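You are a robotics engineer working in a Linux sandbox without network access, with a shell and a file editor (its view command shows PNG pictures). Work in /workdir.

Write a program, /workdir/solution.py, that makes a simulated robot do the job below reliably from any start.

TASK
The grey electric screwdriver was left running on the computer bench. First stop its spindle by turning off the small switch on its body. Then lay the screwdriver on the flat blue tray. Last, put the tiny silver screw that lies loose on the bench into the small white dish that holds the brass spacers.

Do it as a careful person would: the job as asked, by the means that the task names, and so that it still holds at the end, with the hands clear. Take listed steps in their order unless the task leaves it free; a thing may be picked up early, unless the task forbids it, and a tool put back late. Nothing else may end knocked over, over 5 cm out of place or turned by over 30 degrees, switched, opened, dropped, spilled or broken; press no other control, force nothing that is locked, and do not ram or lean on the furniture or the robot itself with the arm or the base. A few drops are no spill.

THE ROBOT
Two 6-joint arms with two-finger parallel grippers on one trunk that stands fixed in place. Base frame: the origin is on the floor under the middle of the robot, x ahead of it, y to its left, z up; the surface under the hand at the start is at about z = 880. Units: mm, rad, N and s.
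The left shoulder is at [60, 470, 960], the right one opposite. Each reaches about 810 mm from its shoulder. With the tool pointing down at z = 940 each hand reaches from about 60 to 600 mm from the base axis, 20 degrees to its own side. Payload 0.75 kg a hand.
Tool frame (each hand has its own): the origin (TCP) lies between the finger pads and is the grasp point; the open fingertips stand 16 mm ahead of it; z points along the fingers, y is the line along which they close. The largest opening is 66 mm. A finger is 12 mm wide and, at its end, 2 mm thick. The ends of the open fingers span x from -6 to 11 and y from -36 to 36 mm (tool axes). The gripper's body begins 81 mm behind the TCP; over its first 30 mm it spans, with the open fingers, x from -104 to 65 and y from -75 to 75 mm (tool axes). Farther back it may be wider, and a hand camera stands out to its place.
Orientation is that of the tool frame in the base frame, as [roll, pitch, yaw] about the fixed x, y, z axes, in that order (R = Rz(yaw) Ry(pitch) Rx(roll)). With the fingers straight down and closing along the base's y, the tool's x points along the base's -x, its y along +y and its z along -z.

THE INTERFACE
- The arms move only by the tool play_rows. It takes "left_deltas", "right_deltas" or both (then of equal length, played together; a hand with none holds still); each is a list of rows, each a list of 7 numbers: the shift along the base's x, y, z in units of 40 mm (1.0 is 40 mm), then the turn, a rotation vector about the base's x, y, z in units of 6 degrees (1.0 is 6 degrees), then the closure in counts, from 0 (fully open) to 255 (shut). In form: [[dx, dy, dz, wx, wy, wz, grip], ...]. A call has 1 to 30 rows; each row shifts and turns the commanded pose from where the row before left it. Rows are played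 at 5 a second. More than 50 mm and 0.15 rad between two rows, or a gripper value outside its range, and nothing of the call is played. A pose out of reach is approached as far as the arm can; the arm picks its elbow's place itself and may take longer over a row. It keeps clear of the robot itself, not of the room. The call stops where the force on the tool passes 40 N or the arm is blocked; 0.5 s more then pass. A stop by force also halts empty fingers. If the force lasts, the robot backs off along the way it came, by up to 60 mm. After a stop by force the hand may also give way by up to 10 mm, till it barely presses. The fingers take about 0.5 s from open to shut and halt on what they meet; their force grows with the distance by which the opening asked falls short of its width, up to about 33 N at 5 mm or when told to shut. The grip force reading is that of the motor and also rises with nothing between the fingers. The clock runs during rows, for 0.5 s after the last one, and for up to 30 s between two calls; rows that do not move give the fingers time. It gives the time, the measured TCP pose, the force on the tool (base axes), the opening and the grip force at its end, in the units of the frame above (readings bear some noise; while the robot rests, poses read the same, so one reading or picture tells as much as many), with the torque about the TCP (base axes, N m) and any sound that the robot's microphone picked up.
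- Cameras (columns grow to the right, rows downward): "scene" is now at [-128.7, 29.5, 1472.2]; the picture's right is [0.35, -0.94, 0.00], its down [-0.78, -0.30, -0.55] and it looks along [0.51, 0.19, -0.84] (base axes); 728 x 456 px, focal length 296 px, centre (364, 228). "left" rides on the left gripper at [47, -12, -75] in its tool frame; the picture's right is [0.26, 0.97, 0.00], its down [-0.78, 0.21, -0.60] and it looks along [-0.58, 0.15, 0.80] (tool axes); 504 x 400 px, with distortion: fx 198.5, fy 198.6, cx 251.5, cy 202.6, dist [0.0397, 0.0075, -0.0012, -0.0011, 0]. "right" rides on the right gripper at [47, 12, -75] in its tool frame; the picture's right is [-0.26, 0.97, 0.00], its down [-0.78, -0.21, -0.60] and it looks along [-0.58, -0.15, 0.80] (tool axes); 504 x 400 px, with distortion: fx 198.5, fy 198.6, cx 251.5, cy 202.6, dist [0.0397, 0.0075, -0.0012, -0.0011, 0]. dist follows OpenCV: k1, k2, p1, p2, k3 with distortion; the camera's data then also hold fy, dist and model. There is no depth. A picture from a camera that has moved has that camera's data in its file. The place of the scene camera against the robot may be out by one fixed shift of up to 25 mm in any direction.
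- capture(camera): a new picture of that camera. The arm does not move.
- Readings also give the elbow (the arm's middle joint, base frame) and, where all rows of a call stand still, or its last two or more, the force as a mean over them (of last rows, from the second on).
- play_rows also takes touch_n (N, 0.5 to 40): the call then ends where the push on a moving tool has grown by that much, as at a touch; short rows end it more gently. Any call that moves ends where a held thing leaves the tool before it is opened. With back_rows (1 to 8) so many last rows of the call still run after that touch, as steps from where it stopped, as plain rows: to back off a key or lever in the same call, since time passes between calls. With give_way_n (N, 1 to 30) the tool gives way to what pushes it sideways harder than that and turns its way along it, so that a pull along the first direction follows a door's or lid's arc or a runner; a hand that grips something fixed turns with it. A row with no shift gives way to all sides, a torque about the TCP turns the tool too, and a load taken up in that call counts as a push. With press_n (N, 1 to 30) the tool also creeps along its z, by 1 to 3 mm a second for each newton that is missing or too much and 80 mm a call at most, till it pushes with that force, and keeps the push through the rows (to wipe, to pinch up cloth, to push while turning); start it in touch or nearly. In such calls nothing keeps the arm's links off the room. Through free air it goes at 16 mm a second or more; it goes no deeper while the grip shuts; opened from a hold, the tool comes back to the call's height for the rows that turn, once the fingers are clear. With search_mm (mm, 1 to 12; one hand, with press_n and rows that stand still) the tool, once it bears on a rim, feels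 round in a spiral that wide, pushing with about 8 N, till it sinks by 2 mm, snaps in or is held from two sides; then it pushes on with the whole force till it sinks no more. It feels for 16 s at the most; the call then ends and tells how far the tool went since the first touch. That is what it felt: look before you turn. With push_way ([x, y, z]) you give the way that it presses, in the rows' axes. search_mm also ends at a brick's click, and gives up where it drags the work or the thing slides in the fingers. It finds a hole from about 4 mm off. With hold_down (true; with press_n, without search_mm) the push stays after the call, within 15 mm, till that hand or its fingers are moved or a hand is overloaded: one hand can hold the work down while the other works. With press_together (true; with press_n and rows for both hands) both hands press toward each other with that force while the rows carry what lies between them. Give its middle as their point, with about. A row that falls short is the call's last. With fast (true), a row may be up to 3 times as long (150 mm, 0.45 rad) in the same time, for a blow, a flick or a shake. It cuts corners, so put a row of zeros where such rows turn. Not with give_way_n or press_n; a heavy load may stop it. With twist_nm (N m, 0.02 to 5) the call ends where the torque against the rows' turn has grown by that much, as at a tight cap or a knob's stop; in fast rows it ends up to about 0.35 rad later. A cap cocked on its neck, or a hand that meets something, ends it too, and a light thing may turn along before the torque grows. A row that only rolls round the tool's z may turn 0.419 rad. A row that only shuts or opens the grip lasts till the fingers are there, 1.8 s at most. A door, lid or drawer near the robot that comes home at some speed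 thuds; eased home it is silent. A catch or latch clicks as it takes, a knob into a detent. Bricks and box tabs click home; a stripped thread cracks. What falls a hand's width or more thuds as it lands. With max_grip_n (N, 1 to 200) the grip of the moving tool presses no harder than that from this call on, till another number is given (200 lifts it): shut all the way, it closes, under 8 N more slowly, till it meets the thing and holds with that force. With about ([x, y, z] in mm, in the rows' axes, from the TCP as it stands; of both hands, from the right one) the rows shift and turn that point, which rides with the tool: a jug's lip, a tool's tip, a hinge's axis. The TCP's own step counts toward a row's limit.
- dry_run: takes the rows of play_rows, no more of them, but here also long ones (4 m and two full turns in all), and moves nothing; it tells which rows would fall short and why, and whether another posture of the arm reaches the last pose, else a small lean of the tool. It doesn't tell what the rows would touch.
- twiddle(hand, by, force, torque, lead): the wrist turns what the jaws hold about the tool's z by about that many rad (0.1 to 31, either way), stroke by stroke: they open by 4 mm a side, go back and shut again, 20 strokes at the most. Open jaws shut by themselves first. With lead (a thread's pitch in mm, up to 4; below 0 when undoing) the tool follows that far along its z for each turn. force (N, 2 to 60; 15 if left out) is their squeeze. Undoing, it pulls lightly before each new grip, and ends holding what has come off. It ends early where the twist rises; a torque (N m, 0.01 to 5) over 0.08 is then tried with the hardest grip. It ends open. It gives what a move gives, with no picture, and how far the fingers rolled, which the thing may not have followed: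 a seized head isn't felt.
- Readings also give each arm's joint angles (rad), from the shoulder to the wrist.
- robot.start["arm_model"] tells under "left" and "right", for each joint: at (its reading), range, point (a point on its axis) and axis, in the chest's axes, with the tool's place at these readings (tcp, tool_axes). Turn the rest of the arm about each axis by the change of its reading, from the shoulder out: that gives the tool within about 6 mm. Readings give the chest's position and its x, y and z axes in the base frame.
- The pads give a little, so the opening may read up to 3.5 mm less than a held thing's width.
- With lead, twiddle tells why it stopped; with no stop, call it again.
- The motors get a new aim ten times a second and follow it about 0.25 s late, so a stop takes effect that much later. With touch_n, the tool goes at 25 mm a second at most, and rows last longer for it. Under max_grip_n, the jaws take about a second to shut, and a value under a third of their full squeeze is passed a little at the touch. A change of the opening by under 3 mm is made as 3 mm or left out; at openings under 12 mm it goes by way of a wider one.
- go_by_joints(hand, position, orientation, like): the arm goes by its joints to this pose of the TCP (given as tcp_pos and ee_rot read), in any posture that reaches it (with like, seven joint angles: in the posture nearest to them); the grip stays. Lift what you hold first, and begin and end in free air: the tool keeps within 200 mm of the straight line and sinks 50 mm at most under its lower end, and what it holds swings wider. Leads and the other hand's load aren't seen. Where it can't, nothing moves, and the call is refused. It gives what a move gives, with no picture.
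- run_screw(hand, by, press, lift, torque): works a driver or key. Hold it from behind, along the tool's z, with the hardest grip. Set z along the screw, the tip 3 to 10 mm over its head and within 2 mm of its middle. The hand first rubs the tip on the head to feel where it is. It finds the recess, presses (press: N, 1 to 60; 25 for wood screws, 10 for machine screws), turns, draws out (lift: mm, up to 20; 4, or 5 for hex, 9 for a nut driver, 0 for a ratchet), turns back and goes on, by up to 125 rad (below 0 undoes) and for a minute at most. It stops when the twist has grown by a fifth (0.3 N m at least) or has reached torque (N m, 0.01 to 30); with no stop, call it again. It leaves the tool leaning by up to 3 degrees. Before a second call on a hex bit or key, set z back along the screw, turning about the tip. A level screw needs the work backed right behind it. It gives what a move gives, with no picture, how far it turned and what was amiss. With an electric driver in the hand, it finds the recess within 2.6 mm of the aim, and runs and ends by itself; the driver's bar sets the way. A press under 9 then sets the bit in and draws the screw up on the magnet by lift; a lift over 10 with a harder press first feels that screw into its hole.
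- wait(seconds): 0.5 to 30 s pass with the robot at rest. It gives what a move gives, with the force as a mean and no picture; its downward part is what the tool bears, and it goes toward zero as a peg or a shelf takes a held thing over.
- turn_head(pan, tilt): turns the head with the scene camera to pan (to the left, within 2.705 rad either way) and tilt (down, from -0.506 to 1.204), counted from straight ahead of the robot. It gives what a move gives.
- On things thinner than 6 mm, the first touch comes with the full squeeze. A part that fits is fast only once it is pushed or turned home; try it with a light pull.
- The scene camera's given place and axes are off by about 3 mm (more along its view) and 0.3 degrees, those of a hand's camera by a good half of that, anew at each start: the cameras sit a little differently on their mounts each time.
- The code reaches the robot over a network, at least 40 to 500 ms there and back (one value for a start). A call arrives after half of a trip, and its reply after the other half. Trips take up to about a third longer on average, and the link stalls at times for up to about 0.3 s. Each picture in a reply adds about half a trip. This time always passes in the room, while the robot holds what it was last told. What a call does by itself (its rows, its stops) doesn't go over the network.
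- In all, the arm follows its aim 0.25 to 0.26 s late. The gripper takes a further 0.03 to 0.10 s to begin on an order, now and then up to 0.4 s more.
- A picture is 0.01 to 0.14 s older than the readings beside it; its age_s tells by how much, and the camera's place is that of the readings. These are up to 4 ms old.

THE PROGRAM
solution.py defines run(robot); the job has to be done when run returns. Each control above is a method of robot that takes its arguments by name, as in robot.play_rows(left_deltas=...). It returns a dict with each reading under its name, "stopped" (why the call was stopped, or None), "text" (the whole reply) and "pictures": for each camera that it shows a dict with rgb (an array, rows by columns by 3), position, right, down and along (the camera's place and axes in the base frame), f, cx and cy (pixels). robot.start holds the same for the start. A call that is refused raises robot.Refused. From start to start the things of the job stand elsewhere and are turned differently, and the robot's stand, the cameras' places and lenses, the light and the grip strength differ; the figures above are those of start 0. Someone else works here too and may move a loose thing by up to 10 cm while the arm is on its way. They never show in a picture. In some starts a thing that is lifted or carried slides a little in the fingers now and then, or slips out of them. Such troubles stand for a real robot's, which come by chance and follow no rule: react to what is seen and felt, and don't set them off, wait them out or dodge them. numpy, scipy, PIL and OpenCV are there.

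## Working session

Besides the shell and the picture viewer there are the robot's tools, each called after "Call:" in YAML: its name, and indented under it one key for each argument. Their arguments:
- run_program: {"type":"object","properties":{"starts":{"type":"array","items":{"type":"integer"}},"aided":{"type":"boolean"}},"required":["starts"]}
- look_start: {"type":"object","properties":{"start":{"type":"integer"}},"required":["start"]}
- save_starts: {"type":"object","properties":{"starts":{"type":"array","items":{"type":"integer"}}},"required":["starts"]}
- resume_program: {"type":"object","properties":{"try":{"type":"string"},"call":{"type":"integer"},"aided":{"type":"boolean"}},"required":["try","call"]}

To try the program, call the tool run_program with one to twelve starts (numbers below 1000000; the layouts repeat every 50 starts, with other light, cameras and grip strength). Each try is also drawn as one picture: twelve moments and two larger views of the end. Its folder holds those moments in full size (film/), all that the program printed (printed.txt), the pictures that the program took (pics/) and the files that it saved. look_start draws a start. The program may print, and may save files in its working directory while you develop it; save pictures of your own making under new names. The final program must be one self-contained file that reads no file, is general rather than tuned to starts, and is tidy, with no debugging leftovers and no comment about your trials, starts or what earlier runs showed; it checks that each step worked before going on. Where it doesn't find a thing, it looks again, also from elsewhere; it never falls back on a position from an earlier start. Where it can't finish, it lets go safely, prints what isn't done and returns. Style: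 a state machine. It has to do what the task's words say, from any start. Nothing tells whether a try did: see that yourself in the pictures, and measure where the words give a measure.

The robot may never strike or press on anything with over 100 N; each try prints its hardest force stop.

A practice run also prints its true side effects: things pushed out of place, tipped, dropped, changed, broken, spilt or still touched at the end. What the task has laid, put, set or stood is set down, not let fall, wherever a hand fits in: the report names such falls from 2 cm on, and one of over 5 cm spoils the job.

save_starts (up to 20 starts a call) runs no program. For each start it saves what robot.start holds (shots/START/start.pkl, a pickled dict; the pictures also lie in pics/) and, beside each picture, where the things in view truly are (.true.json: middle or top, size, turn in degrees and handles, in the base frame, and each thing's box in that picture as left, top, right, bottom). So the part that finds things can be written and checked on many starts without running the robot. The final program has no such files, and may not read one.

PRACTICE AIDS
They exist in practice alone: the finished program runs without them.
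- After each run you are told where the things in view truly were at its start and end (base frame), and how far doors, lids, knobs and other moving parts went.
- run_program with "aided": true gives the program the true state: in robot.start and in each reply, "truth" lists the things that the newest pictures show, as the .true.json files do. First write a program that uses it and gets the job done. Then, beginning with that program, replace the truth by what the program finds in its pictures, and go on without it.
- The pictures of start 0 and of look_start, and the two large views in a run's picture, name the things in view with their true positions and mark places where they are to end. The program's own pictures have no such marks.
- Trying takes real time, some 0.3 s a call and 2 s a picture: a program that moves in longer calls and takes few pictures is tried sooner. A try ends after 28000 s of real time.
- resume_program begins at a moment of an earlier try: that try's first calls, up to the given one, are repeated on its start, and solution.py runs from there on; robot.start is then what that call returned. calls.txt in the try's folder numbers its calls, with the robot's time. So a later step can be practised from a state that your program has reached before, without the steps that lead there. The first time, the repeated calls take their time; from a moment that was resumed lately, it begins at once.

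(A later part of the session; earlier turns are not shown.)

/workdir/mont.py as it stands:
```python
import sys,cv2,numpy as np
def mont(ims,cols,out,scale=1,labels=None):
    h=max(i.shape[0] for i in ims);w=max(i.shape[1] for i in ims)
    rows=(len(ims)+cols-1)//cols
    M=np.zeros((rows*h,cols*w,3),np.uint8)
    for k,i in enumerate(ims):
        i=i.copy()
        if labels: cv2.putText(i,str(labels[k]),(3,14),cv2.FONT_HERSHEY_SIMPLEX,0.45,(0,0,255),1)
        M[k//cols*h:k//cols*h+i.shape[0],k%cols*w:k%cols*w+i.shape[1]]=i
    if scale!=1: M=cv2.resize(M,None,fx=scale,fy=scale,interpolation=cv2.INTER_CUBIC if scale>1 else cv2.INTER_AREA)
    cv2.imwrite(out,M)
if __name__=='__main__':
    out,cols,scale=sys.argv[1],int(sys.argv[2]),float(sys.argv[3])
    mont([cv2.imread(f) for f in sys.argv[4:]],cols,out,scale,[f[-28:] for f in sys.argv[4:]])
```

View /workdir/v/a.png

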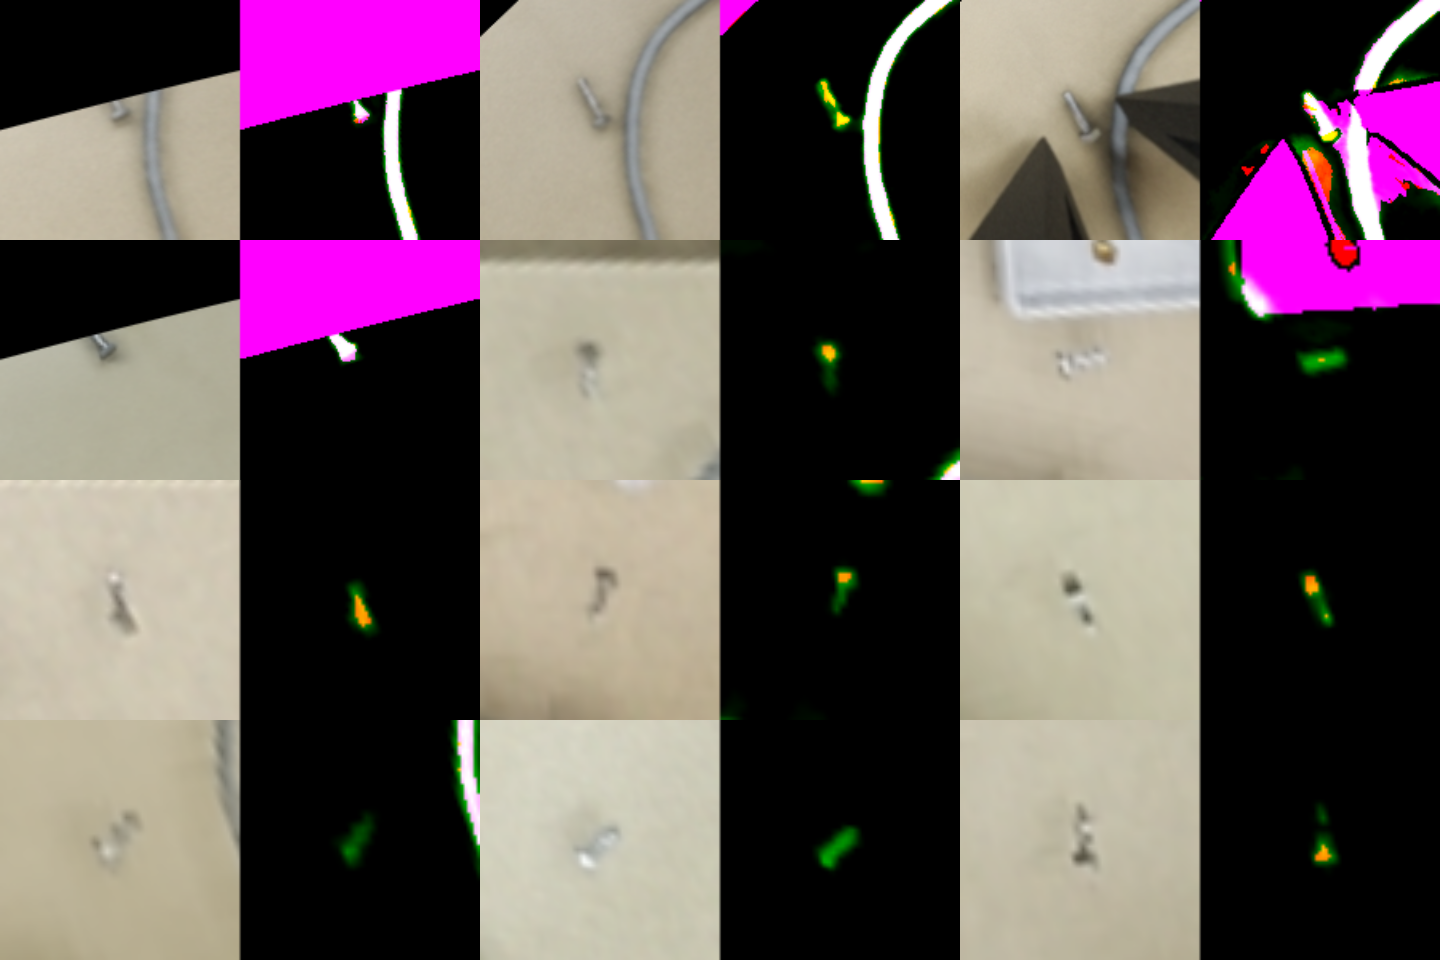

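```bash
cd /workdir && ls && wc -l src/* && cat src/a_vision.py
```

```text
build.sh
calib.py
dbg_screw.py
dev
kin.py
mont.py
pics
reach.py
runs
shots
showlog.py
sl.py
solution.py
src
start0
t_hand.py
t_scene.py
t_screw.py
t_tips.py
tab.py
tab2.py
truecam.py
v
viz.py
  344 src/a_vision.py
  121 src/b_arm.py
   80 src/c_plan.py
  246 src/d_job.py
   30 src/z_debug.py
  821 total
"""Switch the electric screwdriver off, lay it on the blue tray, put the loose screw in the dish.

The scene camera finds the things; a hand's own camera then fits a thing's outline, which gives
its pose relative to the fingers whatever the arm's readings are off by. Lengths are in mm.
"""
import cv2
import numpy as np
from scipy.spatial.transform import Rotation

BENCH = 880.0
WORK_AREA = (120.0, 680.0, -480.0, 520.0)      # x from, x to, y from, y to
WRIST = 200.0                                   # from the TCP back to the wrist
UP = np.array([0.0, 0.0, 1.0])
EVERY_WAY = np.radians(np.arange(0, 360, 5))


# ---------------------------------------------------------------- geometry

def turn(vector):
    return Rotation.from_rotvec(vector).as_matrix()


def turn_vector(matrix):
    return Rotation.from_matrix(matrix).as_rotvec()


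def wrap(angle):
    return (angle + np.pi) % (2 * np.pi) - np.pi


def heading(angle):
    return np.array([np.cos(angle), np.sin(angle), 0.0])


def flat_distance(a, b):
    return np.linalg.norm(np.asarray(a)[..., :2] - np.asarray(b)[..., :2], axis=-1)


def ramp(value, zero, one):
    return np.clip((value - zero) / (one - zero), 0, 1).astype(np.float32)


class Pose:
    """A rigid pose; called with points of its own frame, it gives them in the outer frame."""

    def __init__(self, pos, rot=np.eye(3)):
        self.pos, self.rot = np.array(pos, float), rot

    @classmethod
    def level(cls, pos, yaw):
        return cls(pos, turn(yaw * UP))

    def __call__(self, points):
        return np.asarray(points, float) @ self.rot.T + self.pos

    def __matmul__(self, inner):
        return Pose(self(inner.pos), self.rot @ inner.rot)

    def inverse(self):
        return Pose(-self.pos @ self.rot, self.rot.T)

    def shifted(self, shift):
        return Pose(self.pos + shift, self.rot)

    @property
    def yaw(self):
        return np.arctan2(self.rot[1, 0], self.rot[0, 0])

    @property
    def tilt(self):
        return np.arccos(np.clip(self.rot[2, 2], -1, 1))


def rounded_box(low, high, radius):
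    """Points whose convex hull is a box with rounded edges."""
    middle, half = np.add(low, high) / 2, np.subtract(high, low) / 2 - radius
    steps = np.linspace(0, np.pi / 2, 5)
    octant = np.array([np.cos(b) * heading(a) + np.sin(b) * UP for a in steps for b in steps])
    signs = [np.array([i, j, k]) for i in (-1, 1) for j in (-1, 1) for k in (-1, 1)]
    return np.vstack([middle + sign * (half + radius * octant) for sign in signs])


# ---------------------------------------------------------------- the things

class Thing:
    """patches: (colour, weight, x from, x to, y from, y to), its look from above.
    solids: (colour, points), the convex parts that make its outline; later ones hide earlier ones."""

    def __init__(self, name, height, patches, solids):
        self.name, self.height, self.patches, self.solids = name, height, patches, solids


def surround(colour, weight, x0, x1, half, gap):
    """Patches all round a rectangle."""
    far = gap + 10
    return [(colour, weight / 3, x0, x1, half + gap, half + far),
            (colour, weight / 3, x0, x1, -half - far, -half - gap),
            (colour, weight / 6, x1 + gap, x1 + far, -half, half),
            (colour, weight / 6, x0 - far, x0 - gap, -half, half)]


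# The screwdriver's x points to its bit. Its toggle leans to +y when on and to -y when off.
BODY = rounded_box([-92.5, -12.8, -12.8], [50, 12.8, 12.8], 6.3)
PLATE = rounded_box([-69, -11, 12.5], [-55, 11, 14], 0.2)
TOGGLE = rounded_box([-4.3, -3.5, 0], [4.3, 3.5, 16], 1.7)
TOGGLE_ON, TOGGLE_OFF = (Pose([-62, 0, 12.7], turn([lean, 0, 0])) for lean in (-0.49, 0.49))
DRIVER_PATCHES = [("grey", 0.8, -45, 48, -9, 9), ("grey", 0.2, -90, -78, -9, 9),
                  ("dark", 0.6, -68, -56, -8, 8), ("dark", -0.6, -45, 48, -8, 8),
                  *surround("grey", -1, -92, 50, 13, 12)]
DRIVER, DRIVER_OFF = (
    Thing("screwdriver", 26, DRIVER_PATCHES,
          [("grey", BODY), ("dark", PLATE), ("dark", toggle(TOGGLE))])
    for toggle in (TOGGLE_ON, TOGGLE_OFF))
TRAY = Thing("tray", 14, [("blue", 1, -145, 145, -90, 90), *surround("blue", -1, -150, 150, 95, 4)],
             [("blue", rounded_box([-150, -95, -7], [150, 95, 7], 2))])
DISH = Thing("dish", 14, [("white", 1, -48, 48, -33, 33), *surround("white", -1, -50, 50, 35, 6)],
             [("white", rounded_box([-50, -35, -7], [50, 35, 7], 2))])
FINGER = np.array([[x, 33 + y, 16] for x in (-1.5, 8.1) for y in (0.2, 2.4)]
                  + [[x, 33 + y, -8] for x in (-6.3, 13.7) for y in (0.6, 9.4)])
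OPEN_FINGERS = Thing("fingers", 0, [], [("dark", FINGER), ("dark", FINGER * [1, -1, 1])])
TIP = np.array([3.3, 0.0, 16.0])                # the middle between the fingertips, in the tool's frame


# ---------------------------------------------------------------- seeing

class View:
    """A picture with its camera. Colours are judged against the bench top, whatever the light."""

    def __init__(self, picture, shift=0.0):
        axes = np.array([picture["right"], picture["down"], picture["along"]], float).T
        self.camera = Pose(np.add(picture["position"], shift), Rotation.from_matrix(axes).as_matrix())
        self.focal = np.array([picture["f"], picture.get("fy", picture["f"])])
        self.centre = np.array([picture["cx"], picture["cy"]])
        self.distortion = picture.get("dist", np.zeros(5))
        self.rgb = np.asarray(picture["rgb"], np.float32)
        red, green, blue = cv2.split(np.log(cv2.GaussianBlur(self.rgb, (0, 0), 0.7) + 6))
        light, cold, lush = (red + green + blue) / 3, blue - red, green - (red + blue) / 2
        bright = light > np.percentile(light, 90) - 0.6
        bench = bright & (abs(cold + 0.25) < 0.25) & (abs(lush - 0.04) < 0.08)
        bench = bench if bench.sum() > 500 else bright
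        bench &= abs(cold - np.percentile(cold[bench], 40)) < 0.09
        self.light, self.cold, self.lush = light, cold, lush = [
            channel - np.median(channel[bench]) for channel in (light, cold, lush)]
        neutral = ramp(cold, 0.8, 0.55) * ramp(lush, 0.12, 0.04)
        self.colour = {
            "grey": neutral * ramp(cold, 0.0, 0.24) * ramp(light, -1.5, -1.1),
            "white": neutral * ramp(cold, 0.02, 0.16) * ramp(light, -0.6, -0.25),
            "blue": ramp(cold, 0.25, 0.8) * ramp(light, -1.6, -1.2),
            "dark": ramp(light, 0.1, -1.3),
            "black": ramp(light, -1.1, -1.5),
            "brass": ramp(cold, -0.3, -0.6) * ramp(light, -1.2, -0.9),
            "bench": ramp(abs(cold + 0.03), 0.2, 0.13) * ramp(abs(lush), 0.09, 0.06) * ramp(light, -0.9, -0.7)}
        window = int(np.clip(13 * self.focal[0] / (self.camera.pos[2] - BENCH), 6, 30)) * 2 + 1
        lighter, colder = (channel - self.background(channel, window) for channel in (light, cold))
        _, labels, stats, _ = cv2.connectedComponentsWithStats((light < -1.0).astype(np.uint8))
        robot = (labels > 0) & (stats[labels, cv2.CC_STAT_AREA] > 1500)
        speck = ramp(np.hypot(lighter / 0.14, colder / 0.06), 0.7, 2.0)
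        self.colour["robot"] = cv2.dilate(robot.astype(np.float32), np.ones((7, 7)))
        self.colour["speck"] = speck = speck * (1 - self.colour["robot"])
        self.colour["steel"] = speck * ramp(colder, -0.08, 0.02) * ramp(cold, 0.7, 0.5) * ramp(abs(lush), 0.2, 0.12)

    @staticmethod
    def background(channel, window):
        return cv2.medianBlur(np.clip(channel * 100 + 150.5, 0, 255).astype(np.uint8), window) / np.float32(100) - 1.5

    def project(self, points):
        local = self.camera.inverse()(points)
        depth = np.maximum(local[..., 2], 1e-3)
        x, y = np.clip(local[..., 0] / depth, -3, 3), np.clip(local[..., 1] / depth, -3, 3)
        k1, k2, p1, p2 = self.distortion[:4]
        r2 = x * x + y * y
        gain = 1 + k1 * r2 + k2 * r2 * r2
        bent = [x * gain + 2 * p1 * x * y + p2 * (r2 + 2 * x * x),
                y * gain + 2 * p2 * x * y + p1 * (r2 + 2 * y * y)]
        return np.stack(bent, -1) * self.focal + self.centre

    @staticmethod
    def sample(image, pixels, outside=0.0):
        pixels = np.asarray(pixels, np.float32)
        rows = pixels.reshape(-1, pixels.shape[-2], 2)
        values = cv2.remap(image, rows[..., 0], rows[..., 1], cv2.INTER_LINEAR, borderValue=outside)
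        return values.reshape(pixels.shape[:-1] + image.shape[2:])

    def at(self, colour, points, outside=0.0):
        """How much of a colour is seen at these points of the room."""
        return self.sample(self.colour[colour], self.project(points), outside)


def grid(area, z, step):
    x, y = np.meshgrid(np.arange(area[0], area[1], step), np.arange(area[2], area[3], step), indexing="ij")
    return np.stack([x, y, np.full_like(x, z)], -1)


def around(point, reach):
    return point[0] - reach, point[0] + reach, point[1] - reach, point[1] + reach


def search(view, thing, area=WORK_AREA, yaws=EVERY_WAY):
    """The pose on the bench that best matches the thing's look from above, or None."""
    step = np.abs([patch[2:] for patch in thing.patches]).max() / 40
    points = grid(area, BENCH + 0.7 * thing.height, step)
    maps = {colour: view.at(colour, points) for colour in {patch[0] for patch in thing.patches}}
    offsets = grid((-50, 51, -50, 51), 0.0, 1.0) * step
    best_score, best = 0.5, None
    for yaw in yaws:
        x, y, _ = np.moveaxis(offsets @ turn(yaw * UP), -1, 0)
        kernels = dict.fromkeys(maps, 0)
        for colour, weight, x0, x1, y0, y1 in thing.patches:
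            patch = (x >= x0) & (x <= x1) & (y >= y0) & (y <= y1)
            kernels[colour] = kernels[colour] + weight * patch / patch.sum()
        score = sum(cv2.filter2D(maps[colour], -1, kernels[colour], borderType=cv2.BORDER_CONSTANT)
                    for colour in maps)
        if score.max() > best_score:
            best_score = score.max()
            best = Pose.level(points.reshape(-1, 3)[score.argmax()] - 0.2 * thing.height * UP, yaw)
    return best


def clutter(view, points):
    """Where these points show anything but bare bench top."""
    return (view.at("speck", points) > 0.7) | (view.at("bench", points) < 0.3)


def find_screws(view, area, floor=BENCH, step=0.6):
    """Screw-sized steel specks on the bench, likeliest first, as (score, pose with x towards the head)."""
    points = grid(area, floor + 2.5, step)
    marked, steel, bench = clutter(view, points).astype(np.uint8), view.at("steel", points), view.at("bench", points)
    half = round(17 / step)
    lengthy = np.zeros_like(marked)
    for yaw in EVERY_WAY[:36:2]:
        end = np.round(half * heading(yaw)[:2]).astype(int)
        line = cv2.line(np.zeros((2 * half + 1,) * 2, np.uint8), half - end, half + end, 1)
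        lengthy |= cv2.morphologyEx(marked, cv2.MORPH_OPEN, line | line[::-1, ::-1])
    specks = marked & ~cv2.dilate(lengthy, np.ones((3, 3))) & (steel > 0.3)
    count, labels = cv2.connectedComponents(cv2.morphologyEx(specks, cv2.MORPH_CLOSE, np.ones((3, 3))))
    found = []
    for label in np.flatnonzero(np.bincount(labels.ravel()) * step ** 2 > 22)[1:]:
        blob = points[labels == label]
        centroid = blob.mean(0)
        axis = np.linalg.svd(blob - centroid, full_matrices=False)[2][0]
        pose = Pose.level(centroid, np.arctan2(axis[1], axis[0]))
        local = pose.inverse()(blob)
        (length, width, _), middle = np.ptp(local, axis=0) + step, (local[:, 0].max() + local[:, 0].min()) / 2
        ring = abs(flat_distance(points, centroid) - 17) < 4
        score = (steel[labels == label].mean() * ramp(bench[ring].mean(), 0.3, 0.85)
                 * np.exp(-((length - 20) / 9) ** 2 - ((width - 8) / 7) ** 2))
        if score > 0.15:
            found.append((score, pose @ Pose.level([middle, 0, 0], np.pi * (middle > 0))))
    return sorted(found, key=lambda entry: -entry[0])


def silhouette(view, solid, pose):
    """Points on a convex solid's outline (in its own frame), their pixels and outward normals."""
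    local = (view.camera.inverse() @ pose)(solid)
    depth = np.maximum(local[:, 2], 5)
    pixels = local[:, :2] / depth[:, None] * view.focal
    hull = cv2.convexHull(pixels.astype(np.float32), returnPoints=False)[:, 0]
    hull = np.r_[hull, hull[0]]
    way = np.r_[0, np.cumsum(np.linalg.norm(np.diff(pixels[hull], axis=0), axis=1))]
    stops = np.linspace(0, way[-1], int(np.clip(way[-1] / 3, 16, 400)), endpoint=False)
    weighted = np.stack([np.interp(stops, way, column / depth[hull]) for column in solid[hull].T], 1)
    points = weighted / np.interp(stops, way, 1 / depth[hull])[:, None]
    pixels = view.project(pose(points))
    along = np.roll(pixels, -1, 0) - np.roll(pixels, 1, 0)
    return points, pixels, along[:, ::-1] * [1, -1] / (np.linalg.norm(along, axis=1)[:, None] + 1e-9)


def outline(view, thing, pose):
    """Per solid: its colour and the part of its silhouette that the thing's other solids leave free."""
    parts = [silhouette(view, solid, pose) for _, solid in thing.solids]
    for index, (points, pixels, normals) in enumerate(parts):
        free = np.ones(len(points), bool)
        for other in set(range(1, len(parts))) - {index}:
            cover = parts[other][1].astype(np.float32)
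            free &= np.array([cv2.pointPolygonTest(cover, tuple(pixel), True) < -1.5 for pixel in pixels])
        if free.any():
            yield thing.solids[index][0], points[free], pixels[free], normals[free]


def find_edges(view, colour, pixels, normals, reach):
    """Per outline point: the pixel where the colour ends, whether that is clear, whether it is in view."""
    offsets = np.arange(-reach - 2, reach + 2.1, 0.5)
    rays = pixels[:, None] + offsets[:, None] * normals[:, None]
    profile = view.sample(view.colour[colour], rays, np.nan)
    windows = np.lib.stride_tricks.sliding_window_view(profile, 9, axis=1)
    fall, offsets = np.nan_to_num(windows @ [1, 1, 1, 1, 0, -1, -1, -1, -1] / 4), offsets[4:-4]
    peak = np.clip(np.argmax(fall * (1 - 0.35 * (offsets / reach) ** 2), 1), 1, len(offsets) - 2)
    before, top, after = (fall[np.arange(len(peak)), peak + k] for k in (-1, 0, 1))
    offset = offsets[peak] + 0.25 * np.clip((before - after) / np.minimum(before - 2 * top + after, -1e-6), -2, 2)
    edge = pixels + normals * offset[:, None]
    in_view = view.sample(view.colour["black"], edge + 2.5 * normals, 1.0) < 0.5
    return edge, (top > 0.15) & in_view, in_view


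def fit(view, thing, guess, spread, reach=0, about=(0, 0, 0)):
    """Fit the thing's outline to the picture: the pose, or None where too little of it agrees.

    spread: how far the guess may be off along and round its own axes; reach: pixels to search first.
    """
    def moved(change):
        rot = turn(change[3:])
        return guess @ Pose(about + change[:3] - rot @ about, rot)

    stiffness = 1 / np.array(spread, float) ** 2
    change = np.zeros(6)
    if reach:
        shifts = grid(around((0, 0), reach), 0, 2.0)[..., :2].reshape(-1, 1, 2)
        score = np.zeros(len(shifts))
        for colour, _, pixels, normals in outline(view, thing, guess):
            soft = cv2.GaussianBlur(view.colour[colour], (0, 0), 2)
            inner, outer = (view.sample(soft, pixels + side * normals + shifts, np.nan) for side in (-3, 3))
            score += np.nan_to_num(inner - outer).sum(1)
        slope = (view.project(guess(about + np.eye(3))) - view.project(guess(about))).T
        change[:3] = spread[:3] * (np.linalg.pinv(slope * spread[:3]) @ shifts[score.argmax(), 0])
    for width in (10, 8, 6, 4, 3, 3):
        parts = [(points, normals, *find_edges(view, colour, pixels, normals, width))
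                 for colour, points, pixels, normals in outline(view, thing, moved(change))]
        points, normals, edges, clear, in_view = (np.concatenate(column) for column in zip(*parts))
        if clear.sum() < 20:
            return None

        def misfit(trial):
            return ((view.project(moved(trial)(points[clear])) - edges[clear]) * normals[clear]).sum(1)

        for _ in range(3):
            error = misfit(change)
            slope = np.stack([(misfit(change + d) - error) / d.sum() for d in np.diag([0.01] * 3 + [1e-4] * 3)], 1)
            weight = 0.25 / (1 + (4 * error / width) ** 2)
            normal = slope.T @ (weight[:, None] * slope) + np.diag(stiffness)
            change = change - np.linalg.solve(normal, slope.T @ (weight * error) + stiffness * change)
    fit.info = ((abs(misfit(change)) < 1.2).sum(), in_view.sum(), len(in_view))
    return moved(change) if (abs(misfit(change)) < 1.2).sum() > 0.6 * in_view.sum() else None


def toggle_lean(view, driver):
    """Above zero where the toggle's outline shows on its on side, below zero where on its off side."""
    scores = []
    for toggle in (TOGGLE_ON, TOGGLE_OFF):
        _, pixels, normals = silhouette(view, toggle(TOGGLE), driver)
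        offsets = np.arange(-4.0, 4.1, 1.0)
        profile = view.sample(view.light, pixels[:, None] + offsets[:, None] * normals[:, None])
        scores.append(ramp(abs(profile[:, 2:] - profile[:, :-2]).max(1), 0.05, 0.2).mean())
    toggle_lean.info = scores
    return scores[0] - scores[1]
```

```bash
cd /workdir && cat src/b_arm.py src/c_plan.py
```

```text
# ---------------------------------------------------------------- the arms

class Trouble(Exception):
    """A step did not go as planned; the job takes stock and goes on from there."""


def hand_pose(pos, yaw, lean=(0.0, 0.0)):
    """Fingers down, camera on the side away from yaw; the hand then leans by the flat vector lean."""
    return Pose(pos, turn([-lean[1], lean[0], 0]) @ turn(yaw * UP) @ np.diag([-1.0, 1.0, -1.0]))


def yaw_and_lean(rot):
    back = -rot[:, 2]
    lean = back[:2] / np.sinc(np.arccos(np.clip(back[2], -1, 1)) / np.pi)
    upright = turn([lean[1], -lean[0], 0]) @ rot
    return np.arctan2(-upright[1, 0], -upright[0, 0]), lean


def backed(pose, distance):
    """The hand's pose drawn back along its fingers."""
    return pose.shifted(-distance * pose.rot[:, 2])


class Rig:
    """The robot, its latest readings and the number of clicks that it has heard."""

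    def __init__(self, robot):
        self.robot, self.readings, self.clicks = robot, robot.start, 0

    def call(self, control, **arguments):
        try:
            self.readings = getattr(self.robot, control)(**arguments)
        except self.robot.Refused as refusal:
            raise Trouble(f"a move was refused: {refusal}")
        self.clicks += "click" in str(self.readings.get("heard"))
        return self.readings["stopped"]

    def look(self, camera, shift=0.0):
        return View(self.robot.capture(camera=camera)["pictures"][camera], shift)


class Arm:
    """One arm. Its joints are soft, so every move is reckoned from where the hand has got to."""

    def __init__(self, rig, side):
        self.rig, self.side, self.closure = rig, side, 0.0
        outward = 1 if side == "left" else -1
        self.shoulder = np.add(rig.readings["chest position"], [60, 470 * outward, 0])
        self.rest = hand_pose([280, 420 * outward, BENCH + 270], 0.0)

    @property
    def pose(self):
        readings = self.rig.readings
        return Pose(readings[self.side + "_tcp_pos"],
                    Rotation.from_euler("xyz", readings[self.side + "_ee_rot"]).as_matrix())

    @property
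    def opening(self):
        return self.rig.readings[self.side + "_opening"]

    def look(self):
        return self.rig.look(self.side)

    def bearing(self, points):
        away = points - self.shoulder
        return np.arctan2(away[..., 1], away[..., 0])

    def strain(self, pos, rot):
        """How awkward it is to have the TCP at pos (one point or many); infinite out of reach."""
        wrist = pos - WRIST * rot[:, 2]
        stretch = np.linalg.norm(wrist - self.shoulder, axis=-1)
        roll = abs(wrap(yaw_and_lean(rot)[0] - self.bearing(wrist)))
        cost = (np.maximum(stretch - 530, 0) / 20) ** 2 + np.maximum(roll - 2.4, 0) * 3
        return np.where((stretch < 580) & (stretch > 250) & (roll < 2.95), cost, np.inf)

    def play(self, shifts, turns=None, **options):
        turns = np.zeros_like(shifts) if turns is None else turns
        rows = np.c_[np.divide(shifts, 40), np.degrees(turns) / 6, np.full(len(shifts), self.closure)]
        for first in range(0, len(rows), 30):
            stopped = self.rig.call("play_rows", **{self.side + "_deltas": rows[first:first + 30].tolist()}, **options)
            if stopped:
                raise Trouble(f"the {self.side} arm stopped: {stopped}")

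    def move(self, goal, within=None, stride=30.0):
        """Go straight to the pose; then, if asked, creep on till the readings are within so many mm."""
        ends = []
        for pose in (self.pose, goal):
            yaw, lean = yaw_and_lean(pose.rot)
            bearing = self.bearing(backed(pose, WRIST).pos)
            ends.append(np.r_[pose.pos, bearing + wrap(yaw - bearing), lean])
        way = ends[1] - ends[0]
        count = int(max(np.linalg.norm(way[:3]) / stride, (abs(way[3]) + np.linalg.norm(way[4:])) / 0.13)) + 1
        path = [hand_pose(at[:3], at[3], at[4:]) for at in np.linspace(*ends, count + 1)]
        self.play(np.diff([pose.pos for pose in path], axis=0),
                  [turn_vector(after.rot @ before.rot.T) for before, after in zip(path, path[1:])])
        for _ in range(10 if within else 0):
            error = goal.pos - self.pose.pos
            if np.linalg.norm(error) < within:
                break
            if np.linalg.norm(error) > 35:
                raise Trouble(f"the {self.side} arm fell short")
            self.play([error])

    def lift(self, height, within=None):
        self.move(self.pose.shifted(height * UP), within, stride=15)

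    def set_jaws(self, opening):
        self.closure = 255 * (1 - opening / 66)
        self.play(np.zeros((1, 3)))

    def touch_down(self, force):
        """Sink until the hand, or what it holds, bears on the surface."""
        self.play(np.zeros((10, 3)), press_n=force, push_way=[0, 0, -1])

    def park(self):
        if np.linalg.norm(self.pose.pos - self.rest.pos) > 25:
            if self.pose.pos[2] < BENCH + 100:
                self.lift(BENCH + 120 - self.pose.pos[2])
            self.move(self.rest, stride=40)


# ---------------------------------------------------------------- planning for the screwdriver

GRIP_POINT = np.array([-20.0, 0.0, 7.0])        # the TCP on the screwdriver, near its middle of mass
FOOTPRINT = np.array([[x, y, 0] for x in (-92, 50) for y in (-13, 13)] + [[93, 0, 0]], float)
SPINE = np.array([[x, 0, 0] for x in range(-80, 81, 20)], float)
ROLLS = (0.0, -0.15, 0.15, -0.3, 0.3)
SWITCH_GRIPS = [hand_pose(GRIP_POINT, 0.0, (pitch, 0)) for pitch in (0.25, 0.12, 0.0)]
CARRY_GRIPS = [hand_pose(GRIP_POINT, yaw, (pitch, 0))
               for yaw in (0.0, np.pi) for pitch in (0.0, 0.2, -0.2, 0.4, -0.4, 0.6, -0.6)]
PUSHER_LEAN = 0.98


def rolled(angle):
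    return Pose([0, 0, 0], turn([angle, 0, 0]))


def grip_cost(arm, spots, rot, grip, roll):
    """The cost of holding the screwdriver so, with its origin at the spots and turned by rot."""
    hand = Pose([0, 0, 0], rot) @ rolled(roll) @ grip
    pitch = np.linalg.norm(yaw_and_lean(grip.rot)[1])
    return arm.strain(spots + hand.pos, hand.rot) + 20 * roll ** 2 + 25 * max(pitch - 0.25, 0) ** 2


def cheapest(options):
    """Of (cost, ...) options, the cheapest that can be done, or None."""
    best = min(options, key=lambda option: option[0], default=None)
    return best if best and np.isfinite(best[0]) else None


def plan_lay(arm, grip, tray):
    """(cost, the screwdriver's pose) for laying it well inside the tray, or None."""
    spots = grid((-120, 121, -60, 61), 0.0, 10.0).reshape(-1, 3)
    reach = np.vstack([FOOTPRINT, GRIP_POINT + [0, 22, 0], GRIP_POINT - [0, 22, 0]])
    options = []
    for yaw in EVERY_WAY[::3]:
        corners = spots[:, None] + reach @ turn(yaw * UP).T
        margin = (np.array([146, 91]) - abs(corners[..., :2])).min((1, 2))
        if margin.max() < 14:
            continue
        places, rot = tray(spots[margin >= 14]) + 10 * UP, tray.rot @ turn(yaw * UP)
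        tightness = (np.maximum(45 - margin[margin >= 14], 0) / 15) ** 2 + flat_distance(places, tray.pos) / 200
        twist = 0.3 * abs(wrap(yaw_and_lean(rot @ grip.rot)[0] - yaw_and_lean(arm.pose.rot)[0]))
        for roll in ROLLS:
            cost = grip_cost(arm, places, rot, grip, roll) + tightness + twist
            options.append((cost.min(), Pose(places[cost.argmin()], rot) @ rolled(roll)))
    return cheapest(options)


def plan_pick(arms, grips, driver, then=lambda arm, grip: (0,)):
    """(cost, arm, grip, roll) for taking the screwdriver so that the next step can be done, or None."""
    options = []
    for arm in arms:
        for rank, grip in enumerate(grips):
            pick = cheapest([(grip_cost(arm, driver.pos, driver.rot, grip, roll), roll) for roll in ROLLS])
            sequel = pick and then(arm, grip)
            if sequel:
                options.append((pick[0] + sequel[0] + 2 * rank / len(grips), arm, grip, pick[1]))
    return cheapest(options)


class FreeSpace:
    """How far each place is from anything but bare bench top."""
    STEP = 4.0

    def __init__(self, view, driver):
        self.points = grid(WORK_AREA, BENCH, self.STEP)
        local = driver.inverse()(self.points)
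        vacated = (abs(local[..., 0] - 5) < 120) & (abs(local[..., 1]) < 40)
        self.bare = (view.at("bench", self.points) > 0.5) | vacated

    def room(self, spots, rot, things):
        """The least room round the screwdriver's axis at these spots, with the things where they now are."""
        bare = self.bare.copy()
        for pose, half in things:
            bare &= (abs(pose.inverse()(self.points)[..., :2]) > half).any(-1)
        distance = cv2.distanceTransform(bare.astype(np.uint8), cv2.DIST_L2, 5) * self.STEP
        cells = ((spots[:, None] + SPINE @ rot.T)[..., :2] - self.points[0, 0, :2]) / self.STEP
        return View.sample(distance, cells[..., ::-1]).min(1)
```

```bash
cd /workdir && cat src/d_job.py src/z_debug.py sl.py viz.py
```

```text
# ---------------------------------------------------------------- the job

class Job:
    """A state machine: each state does one step, checks it, and returns the next state."""

    def __init__(self, robot):
        self.rig = Rig(robot)
        self.arms = [Arm(self.rig, side) for side in ("left", "right")]
        self.scene_shift = np.zeros(3)       # puts the scene camera right, as the hands have found it
        self.holder = self.grip = None       # the arm with the screwdriver, and its pose on it
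        self.clicks_when_off = None
        self.laid = self.screw_in = False

    @property
    def switched_off(self):
        return self.clicks_when_off == self.rig.clicks

    def other(self, arm):
        return self.arms[arm is self.arms[0]]

    def run(self):
        state, troubles = self.survey, 0
        while state:
            print("STATE", state.__name__, self.rig.readings["clock"])  # DBG
            try:
                state = state()
            except Trouble as trouble:
                print(trouble)
                troubles += 1
                state = self.recover if troubles < 3 else None

    def recover(self):
        return None

    def locate(self, view, thing):
        """A thing's pose on the bench by the scene camera, or None."""
        rough = search(view, thing)
        fine = rough and fit(view, thing, rough, (10, 10, 8, 1e-3, 1e-3, 0.1))
        if not fine:
            return rough
        ray = fine.pos - view.camera.pos
        return fine.shifted(ray * (rough.pos[2] - fine.pos[2]) / ray[2])

    def survey(self):
        for arm in self.arms:
            arm.park()
        self.rig.call("turn_head", pan=0.15, tilt=0.87)
        view = self.rig.look("scene", self.scene_shift)
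        self.driver, self.tray, self.dish = (self.locate(view, thing) for thing in (DRIVER, TRAY, DISH))
        if not (self.driver and self.tray and self.dish):
            raise Trouble("not all things are in sight")
        corners = (self.tray.inverse() @ self.driver)(FOOTPRINT)
        self.laid = self.switched_off and (abs(corners[:, :2]) < [147, 92]).all()
        if self.laid:
            return None
        self.free = FreeSpace(view, self.driver)
        return self.take_driver

    def plan_driver_pick(self, arms):
        if self.switched_off:
            plan = plan_pick(arms, CARRY_GRIPS, self.driver, lambda arm, grip: plan_lay(arm, grip, self.tray))
        else:
            plan = plan_pick(arms, SWITCH_GRIPS, self.driver)
        return plan or plan_pick(arms, CARRY_GRIPS, self.driver)

    def take_driver(self):
        plan = self.plan_driver_pick(self.arms)
        if not plan:
            raise Trouble("the screwdriver is out of reach")
        cost, arm, grip, roll = plan
        print("pick", arm.side, cost, yaw_and_lean(grip.rot), roll)  # DBG
        model = DRIVER_OFF if self.switched_off else DRIVER
        arm.set_jaws(66)
        driver = self.driver
        hover = backed(driver @ rolled(roll) @ grip, 110)
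        arm.move(hover.shifted([-50, 0, 30]))
        arm.move(hover)
        view = arm.look()
        rough = search(view, model, around(driver.pos, 200), driver.yaw + np.radians(np.arange(-30, 31, 5)))
        driver = rough and fit(view, model, rough, (15, 15, 10, 0.06, 0.06, 0.08), 20)
        by_scene = self.locate(self.rig.look("scene", self.scene_shift), DRIVER)
        if not driver or by_scene and flat_distance(by_scene.pos, self.driver.pos) > 25:
            raise Trouble("the screwdriver is not where it was")
        first = driver
        for distance in (60, 32):
            arm.move(backed(driver @ rolled(roll) @ grip, distance), within=4 if distance > 40 else 2)
            before, driver = driver, fit(arm.look(), model, driver, (8, 8, 8, 0.04, 0.04, 0.05), 20, GRIP_POINT)
            if not driver or flat_distance(driver.pos, before.pos) > 12:
                raise Trouble("the screwdriver has moved")
            print("fit", driver.pos - before.pos, np.degrees(driver.tilt), fit.info)  # DBG
            arm.set_jaws(40)
        if by_scene:
            self.scene_shift[:2] += (driver.pos - by_scene.pos)[:2]
        for distance in (14, 0):
            arm.move(backed(driver @ rolled(roll) @ grip, distance), within=1.5, stride=10)
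        self.grip = rolled(-roll) @ driver.inverse() @ arm.pose
        arm.set_jaws(0)
        print("grip", arm.opening, self.grip.pos, self.scene_shift)  # DBG
        if not 21 < arm.opening < 30:
            raise Trouble("the fingers missed the screwdriver")
        self.holder = arm
        self.carry_height = arm.pose.pos[2] - self.grip.pos[2] + 34
        arm.lift(34, within=3)
        if self.switched_off:
            return self.lay_driver
        return self.switch_off if any(grip is option for option in SWITCH_GRIPS) else self.pass_driver

    @property
    def held(self):
        return self.holder.pose @ self.grip.inverse()

    def carry(self, driver):
        """Bring the screwdriver, low over the bench, to above this pose."""
        arm = self.holder
        goal = Pose([*driver.pos[:2], self.carry_height], driver.rot) @ self.grip
        start = arm.pose
        if start.pos[0] > goal.pos[0] + 40:
            arm.move(start.shifted([goal.pos[0] - start.pos[0], 0, 0]), stride=18)
        arm.move(goal, within=4, stride=18)
        if arm.opening < 21:
            raise Trouble("the screwdriver slipped out")

    def look_at_held(self):
        """Look through the holding hand's camera, and note how the screwdriver now sits in the fingers."""
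        view = self.holder.look()
        seen = fit(view, DRIVER_OFF if self.switched_off else DRIVER, self.held, (4, 1, 3, 0.004, 0.08, 0.01), 0, GRIP_POINT)
        print("held", seen and (self.held.inverse() @ seen).pos, seen and np.degrees(turn_vector(self.held.rot.T @ seen.rot)), fit.info)  # DBG
        if seen:
            self.grip = seen.inverse() @ self.holder.pose
        return view

    def room(self, spots, rot):
        return self.free.room(spots, rot, [(self.tray, (150, 95)), (self.dish, (50, 35))])

    def switch_off(self):
        holder, pusher = self.holder, self.other(self.holder)
        self.look_at_held()
        spots = grid((260, 441, -300, 301), self.carry_height, 15.0).reshape(-1, 3)
        push = hand_pose([-68, -4, 30], 0.0, (-PUSHER_LEAN, 0))
        options = []
        for yaw in EVERY_WAY:
            rot = turn(yaw * UP)
            skew = abs(wrap(pusher.bearing(spots) - yaw))
            if skew.min() < 0.1:
                wrists = spots + rot @ backed(push, WRIST).pos
                cost = (grip_cost(holder, spots, rot, self.grip, 0.0) + np.where(skew < 0.1, 0, np.inf)
                        + ((np.linalg.norm(wrists - pusher.shoulder, axis=1) - 525) / 25) ** 2
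                        + np.maximum(35 - self.room(spots, rot), 0) / 10 + flat_distance(spots, self.held.pos) / 100)
                options.append((cost.min(), Pose(spots[cost.argmin()], rot)))
        cost, place = cheapest(options)
        print("present", cost, place.pos, np.degrees(place.yaw))  # DBG
        self.carry(place)
        watch = push.shifted([-20, 0, 28])
        for attempt in range(4):
            lean = toggle_lean(self.look_at_held(), self.held)
            print("lean", lean, toggle_lean.info)  # DBG
            if lean < -0.1:
                break
            if not attempt:
                pusher.set_jaws(44)
                pusher.move(self.held @ watch.shifted([-30, 0, 60]), stride=35)
                driver = self.held
            for stance, within, reach in ((watch, 5, 44), (watch, 2.5, 12), (push.shifted([-6, 0, 12]), 2, 8)):
                pusher.move(driver @ stance, within, stride=20)
                before, driver = driver, fit(pusher.look(), DRIVER, driver, (10, 10, 10, 0.05, 0.05, 0.05), reach, TOGGLE_ON.pos)
                if not driver:
                    raise Trouble("the switch is not in sight")
                print("air fit", fit.info, before.inverse()(driver(TOGGLE_ON.pos)) - TOGGLE_ON.pos, np.degrees(turn_vector(before.rot.T @ driver.rot)))  # DBG
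            in_holder = holder.pose.inverse() @ driver
            pusher.move(driver @ push, within=1.5, stride=12)
            clicks = self.rig.clicks
            for step in range(30):
                driver = holder.pose @ in_holder
                at = driver.inverse()(pusher.pose.pos)
                print(at, driver.rot.T @ self.rig.readings[pusher.side + "_force"], holder.opening)  # DBG
                if self.rig.clicks > clicks or at[1] < -28:
                    break
                pusher.play([driver.rot @ [0.7 * (push.pos[0] - at[0]), -4, 0.7 * (push.pos[2] - at[2])]])
            pusher.move(driver @ watch, stride=12)
            driver = holder.pose @ in_holder
        else:
            raise Trouble("the switch did not go over")
        self.clicks_when_off = self.rig.clicks
        if attempt:
            pusher.move(driver @ watch.shifted([-30, 0, 60]))
            pusher.park()
        return self.lay_driver

    def set_driver_down(self):
        arm = self.holder
        print("before", arm.pose.pos)  # DBG
        arm.touch_down(4)
        print("touch", arm.pose.pos)  # DBG
        arm.set_jaws(42)
        self.holder = None
        print("open", arm.pose.pos)  # DBG
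        arm.lift(60)

    def lay_driver(self):
        arm = self.holder
        self.look_at_held()
        for _ in range(4):
            self.tray = self.locate(self.rig.look("scene", self.scene_shift), TRAY) or self.tray
            plan = plan_lay(arm, self.grip, self.tray)
            if not plan:
                return self.pass_driver
            print("lay", plan[0], plan[1].pos, np.degrees(plan[1].yaw), np.degrees(plan[1].tilt))  # DBG
            on_tray = self.tray.inverse() @ plan[1]
            self.carry(plan[1])
            seen = fit(self.look_at_held(), TRAY, self.tray, (10, 10, 8, 0.05, 0.05, 0.05), 24)
            print("tray", seen and seen.pos - self.tray.pos, fit.info)  # DBG
            if seen:
                self.carry(seen @ on_tray)
                self.set_driver_down()
                return self.survey
        raise Trouble("the tray is not under the hand")

    def pass_driver(self):
        """Put the screwdriver down on bare bench where the next step can take it."""
        spots = grid((240, 481, -300, 401), BENCH + 13, 12.0).reshape(-1, 3)
        if self.switched_off:
            takers = [(arm, grip, plan[0]) for arm in self.arms for grip in CARRY_GRIPS
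                      for plan in [plan_lay(arm, grip, self.tray)] if plan]
        else:
            takers = [(arm, grip, 0) for arm in self.arms for grip in SWITCH_GRIPS]
        options = []
        for yaw in EVERY_WAY[::2]:
            rot = turn(yaw * UP)
            room = self.room(spots, rot)
            taking = np.min([grip_cost(arm, spots, rot, grip, 0.0) + cost for arm, grip, cost in takers], 0, initial=np.inf)
            cost = (grip_cost(self.holder, spots, rot, self.grip, 0.0) + taking + flat_distance(spots, self.held.pos) / 200
                    + np.where(room > 28, np.maximum(55 - room, 0) / 6, np.inf))
            options.append((cost.min(), Pose(spots[cost.argmin()], rot)))
        plan = cheapest(options)
        if not plan:
            raise Trouble("there is no room to pass the screwdriver to the other hand")
        print("pass", plan[0], plan[1].pos, np.degrees(plan[1].yaw))  # DBG
        self.carry(plan[1])
        self.set_driver_down()
        return self.survey


def run(robot):
    Job(robot).run()


# ======== development only
import pickle as _pickle, traceback as _tb
np.set_printoptions(precision=1, suppress=True, linewidth=200, legacy='1.25')
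_LOG = []; _P = [None]
class _Proxy:
    def __init__(s, r): s.r = r; s.start = r.start; s.Refused = r.Refused; s.last = r.start; s.n = 0; s.truth = {}
    def __getattr__(s, name):
        def f(**k):
            out = getattr(s.r, name)(**k); s.n += 1
            if name == 'capture':
                c = k['camera']
                for t in out.get('truth') or []: s.truth[t['name']] = t
                _LOG.append(dict(tag=_tb.extract_stack()[-3].name + '/' + _tb.extract_stack()[-4].name, n=s.n, side=c, pic=out['pictures'][c], truth=out.get('truth'), read={k: v for k, v in s.last.items() if k not in ('truth', 'pictures', 'arm_model')}))
            else:
                s.last = out
                if out.get('heard'): print('   heard', out['heard'], 'call', s.n)
                if out.get('stopped'): print('   stopped', out['stopped'], 'call', s.n)
            return out
        return f
def swstate():
    return ''
_run = run
def run(robot):
    _P[0] = p = _Proxy(robot)
    try: _run(p)
    finally:
        print('calls', p.n, 'pics', len(_LOG), 'clock', p.last['clock'])
        _pickle.dump(_LOG, open('log.pkl', 'wb'))
import pickle,sys,glob,cv2
from mont import mont
def rd(d): return sorted(glob.glob(f'runs/{d}*'))[-1] if not d.startswith('s') else sorted(glob.glob(f'runs/*_start{d[1:]}'))[-1]
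def load(d): return pickle.load(open(rd(d)+'/log.pkl','rb'))
if __name__=='__main__':
    d,sel,cols,sc=sys.argv[1],sys.argv[2],int(sys.argv[3]),float(sys.argv[4]);ims=[];lab=[]
    for dd in d.split(','):
      for i,e in enumerate(load(dd)):
        if sel=='all' or (sel=='hand' and e['side']!='scene') or str(i) in sel.split(',') or any(t in e['tag'] for t in sel.split(',') if not t.isdigit()):
            ims.append(e['pic']['rgb'][:,:,::-1]);lab.append(f"{dd} {i} {e['tag']} n{e['n']}")
    mont(ims,cols,'v/a.png',sc,lab)
import sys;sys.path.insert(0,'src')
from a_vision import *
def draw(v,thing,pose,k=2,crop=None,im=None):
    if im is None: im=cv2.resize(v.rgb[...,::-1].astype(np.uint8),None,fx=k,fy=k,interpolation=cv2.INTER_CUBIC)
    for c,X,uv,n in outline(v,thing,pose):
        for u in uv: cv2.circle(im,tuple(((u+.5)*k).round().astype(int).tolist()),1,(0,0,255),-1)
    if crop:
        c=(v.project(pose.pos)*k).astype(int);im=np.pad(im,((crop,crop),(crop,crop),(0,0)))[c[1]:c[1]+2*crop,c[0]:c[0]+2*crop]
    return im
def tp(t): return Pose.level(t['centre'],np.radians(t['yaw']))
```

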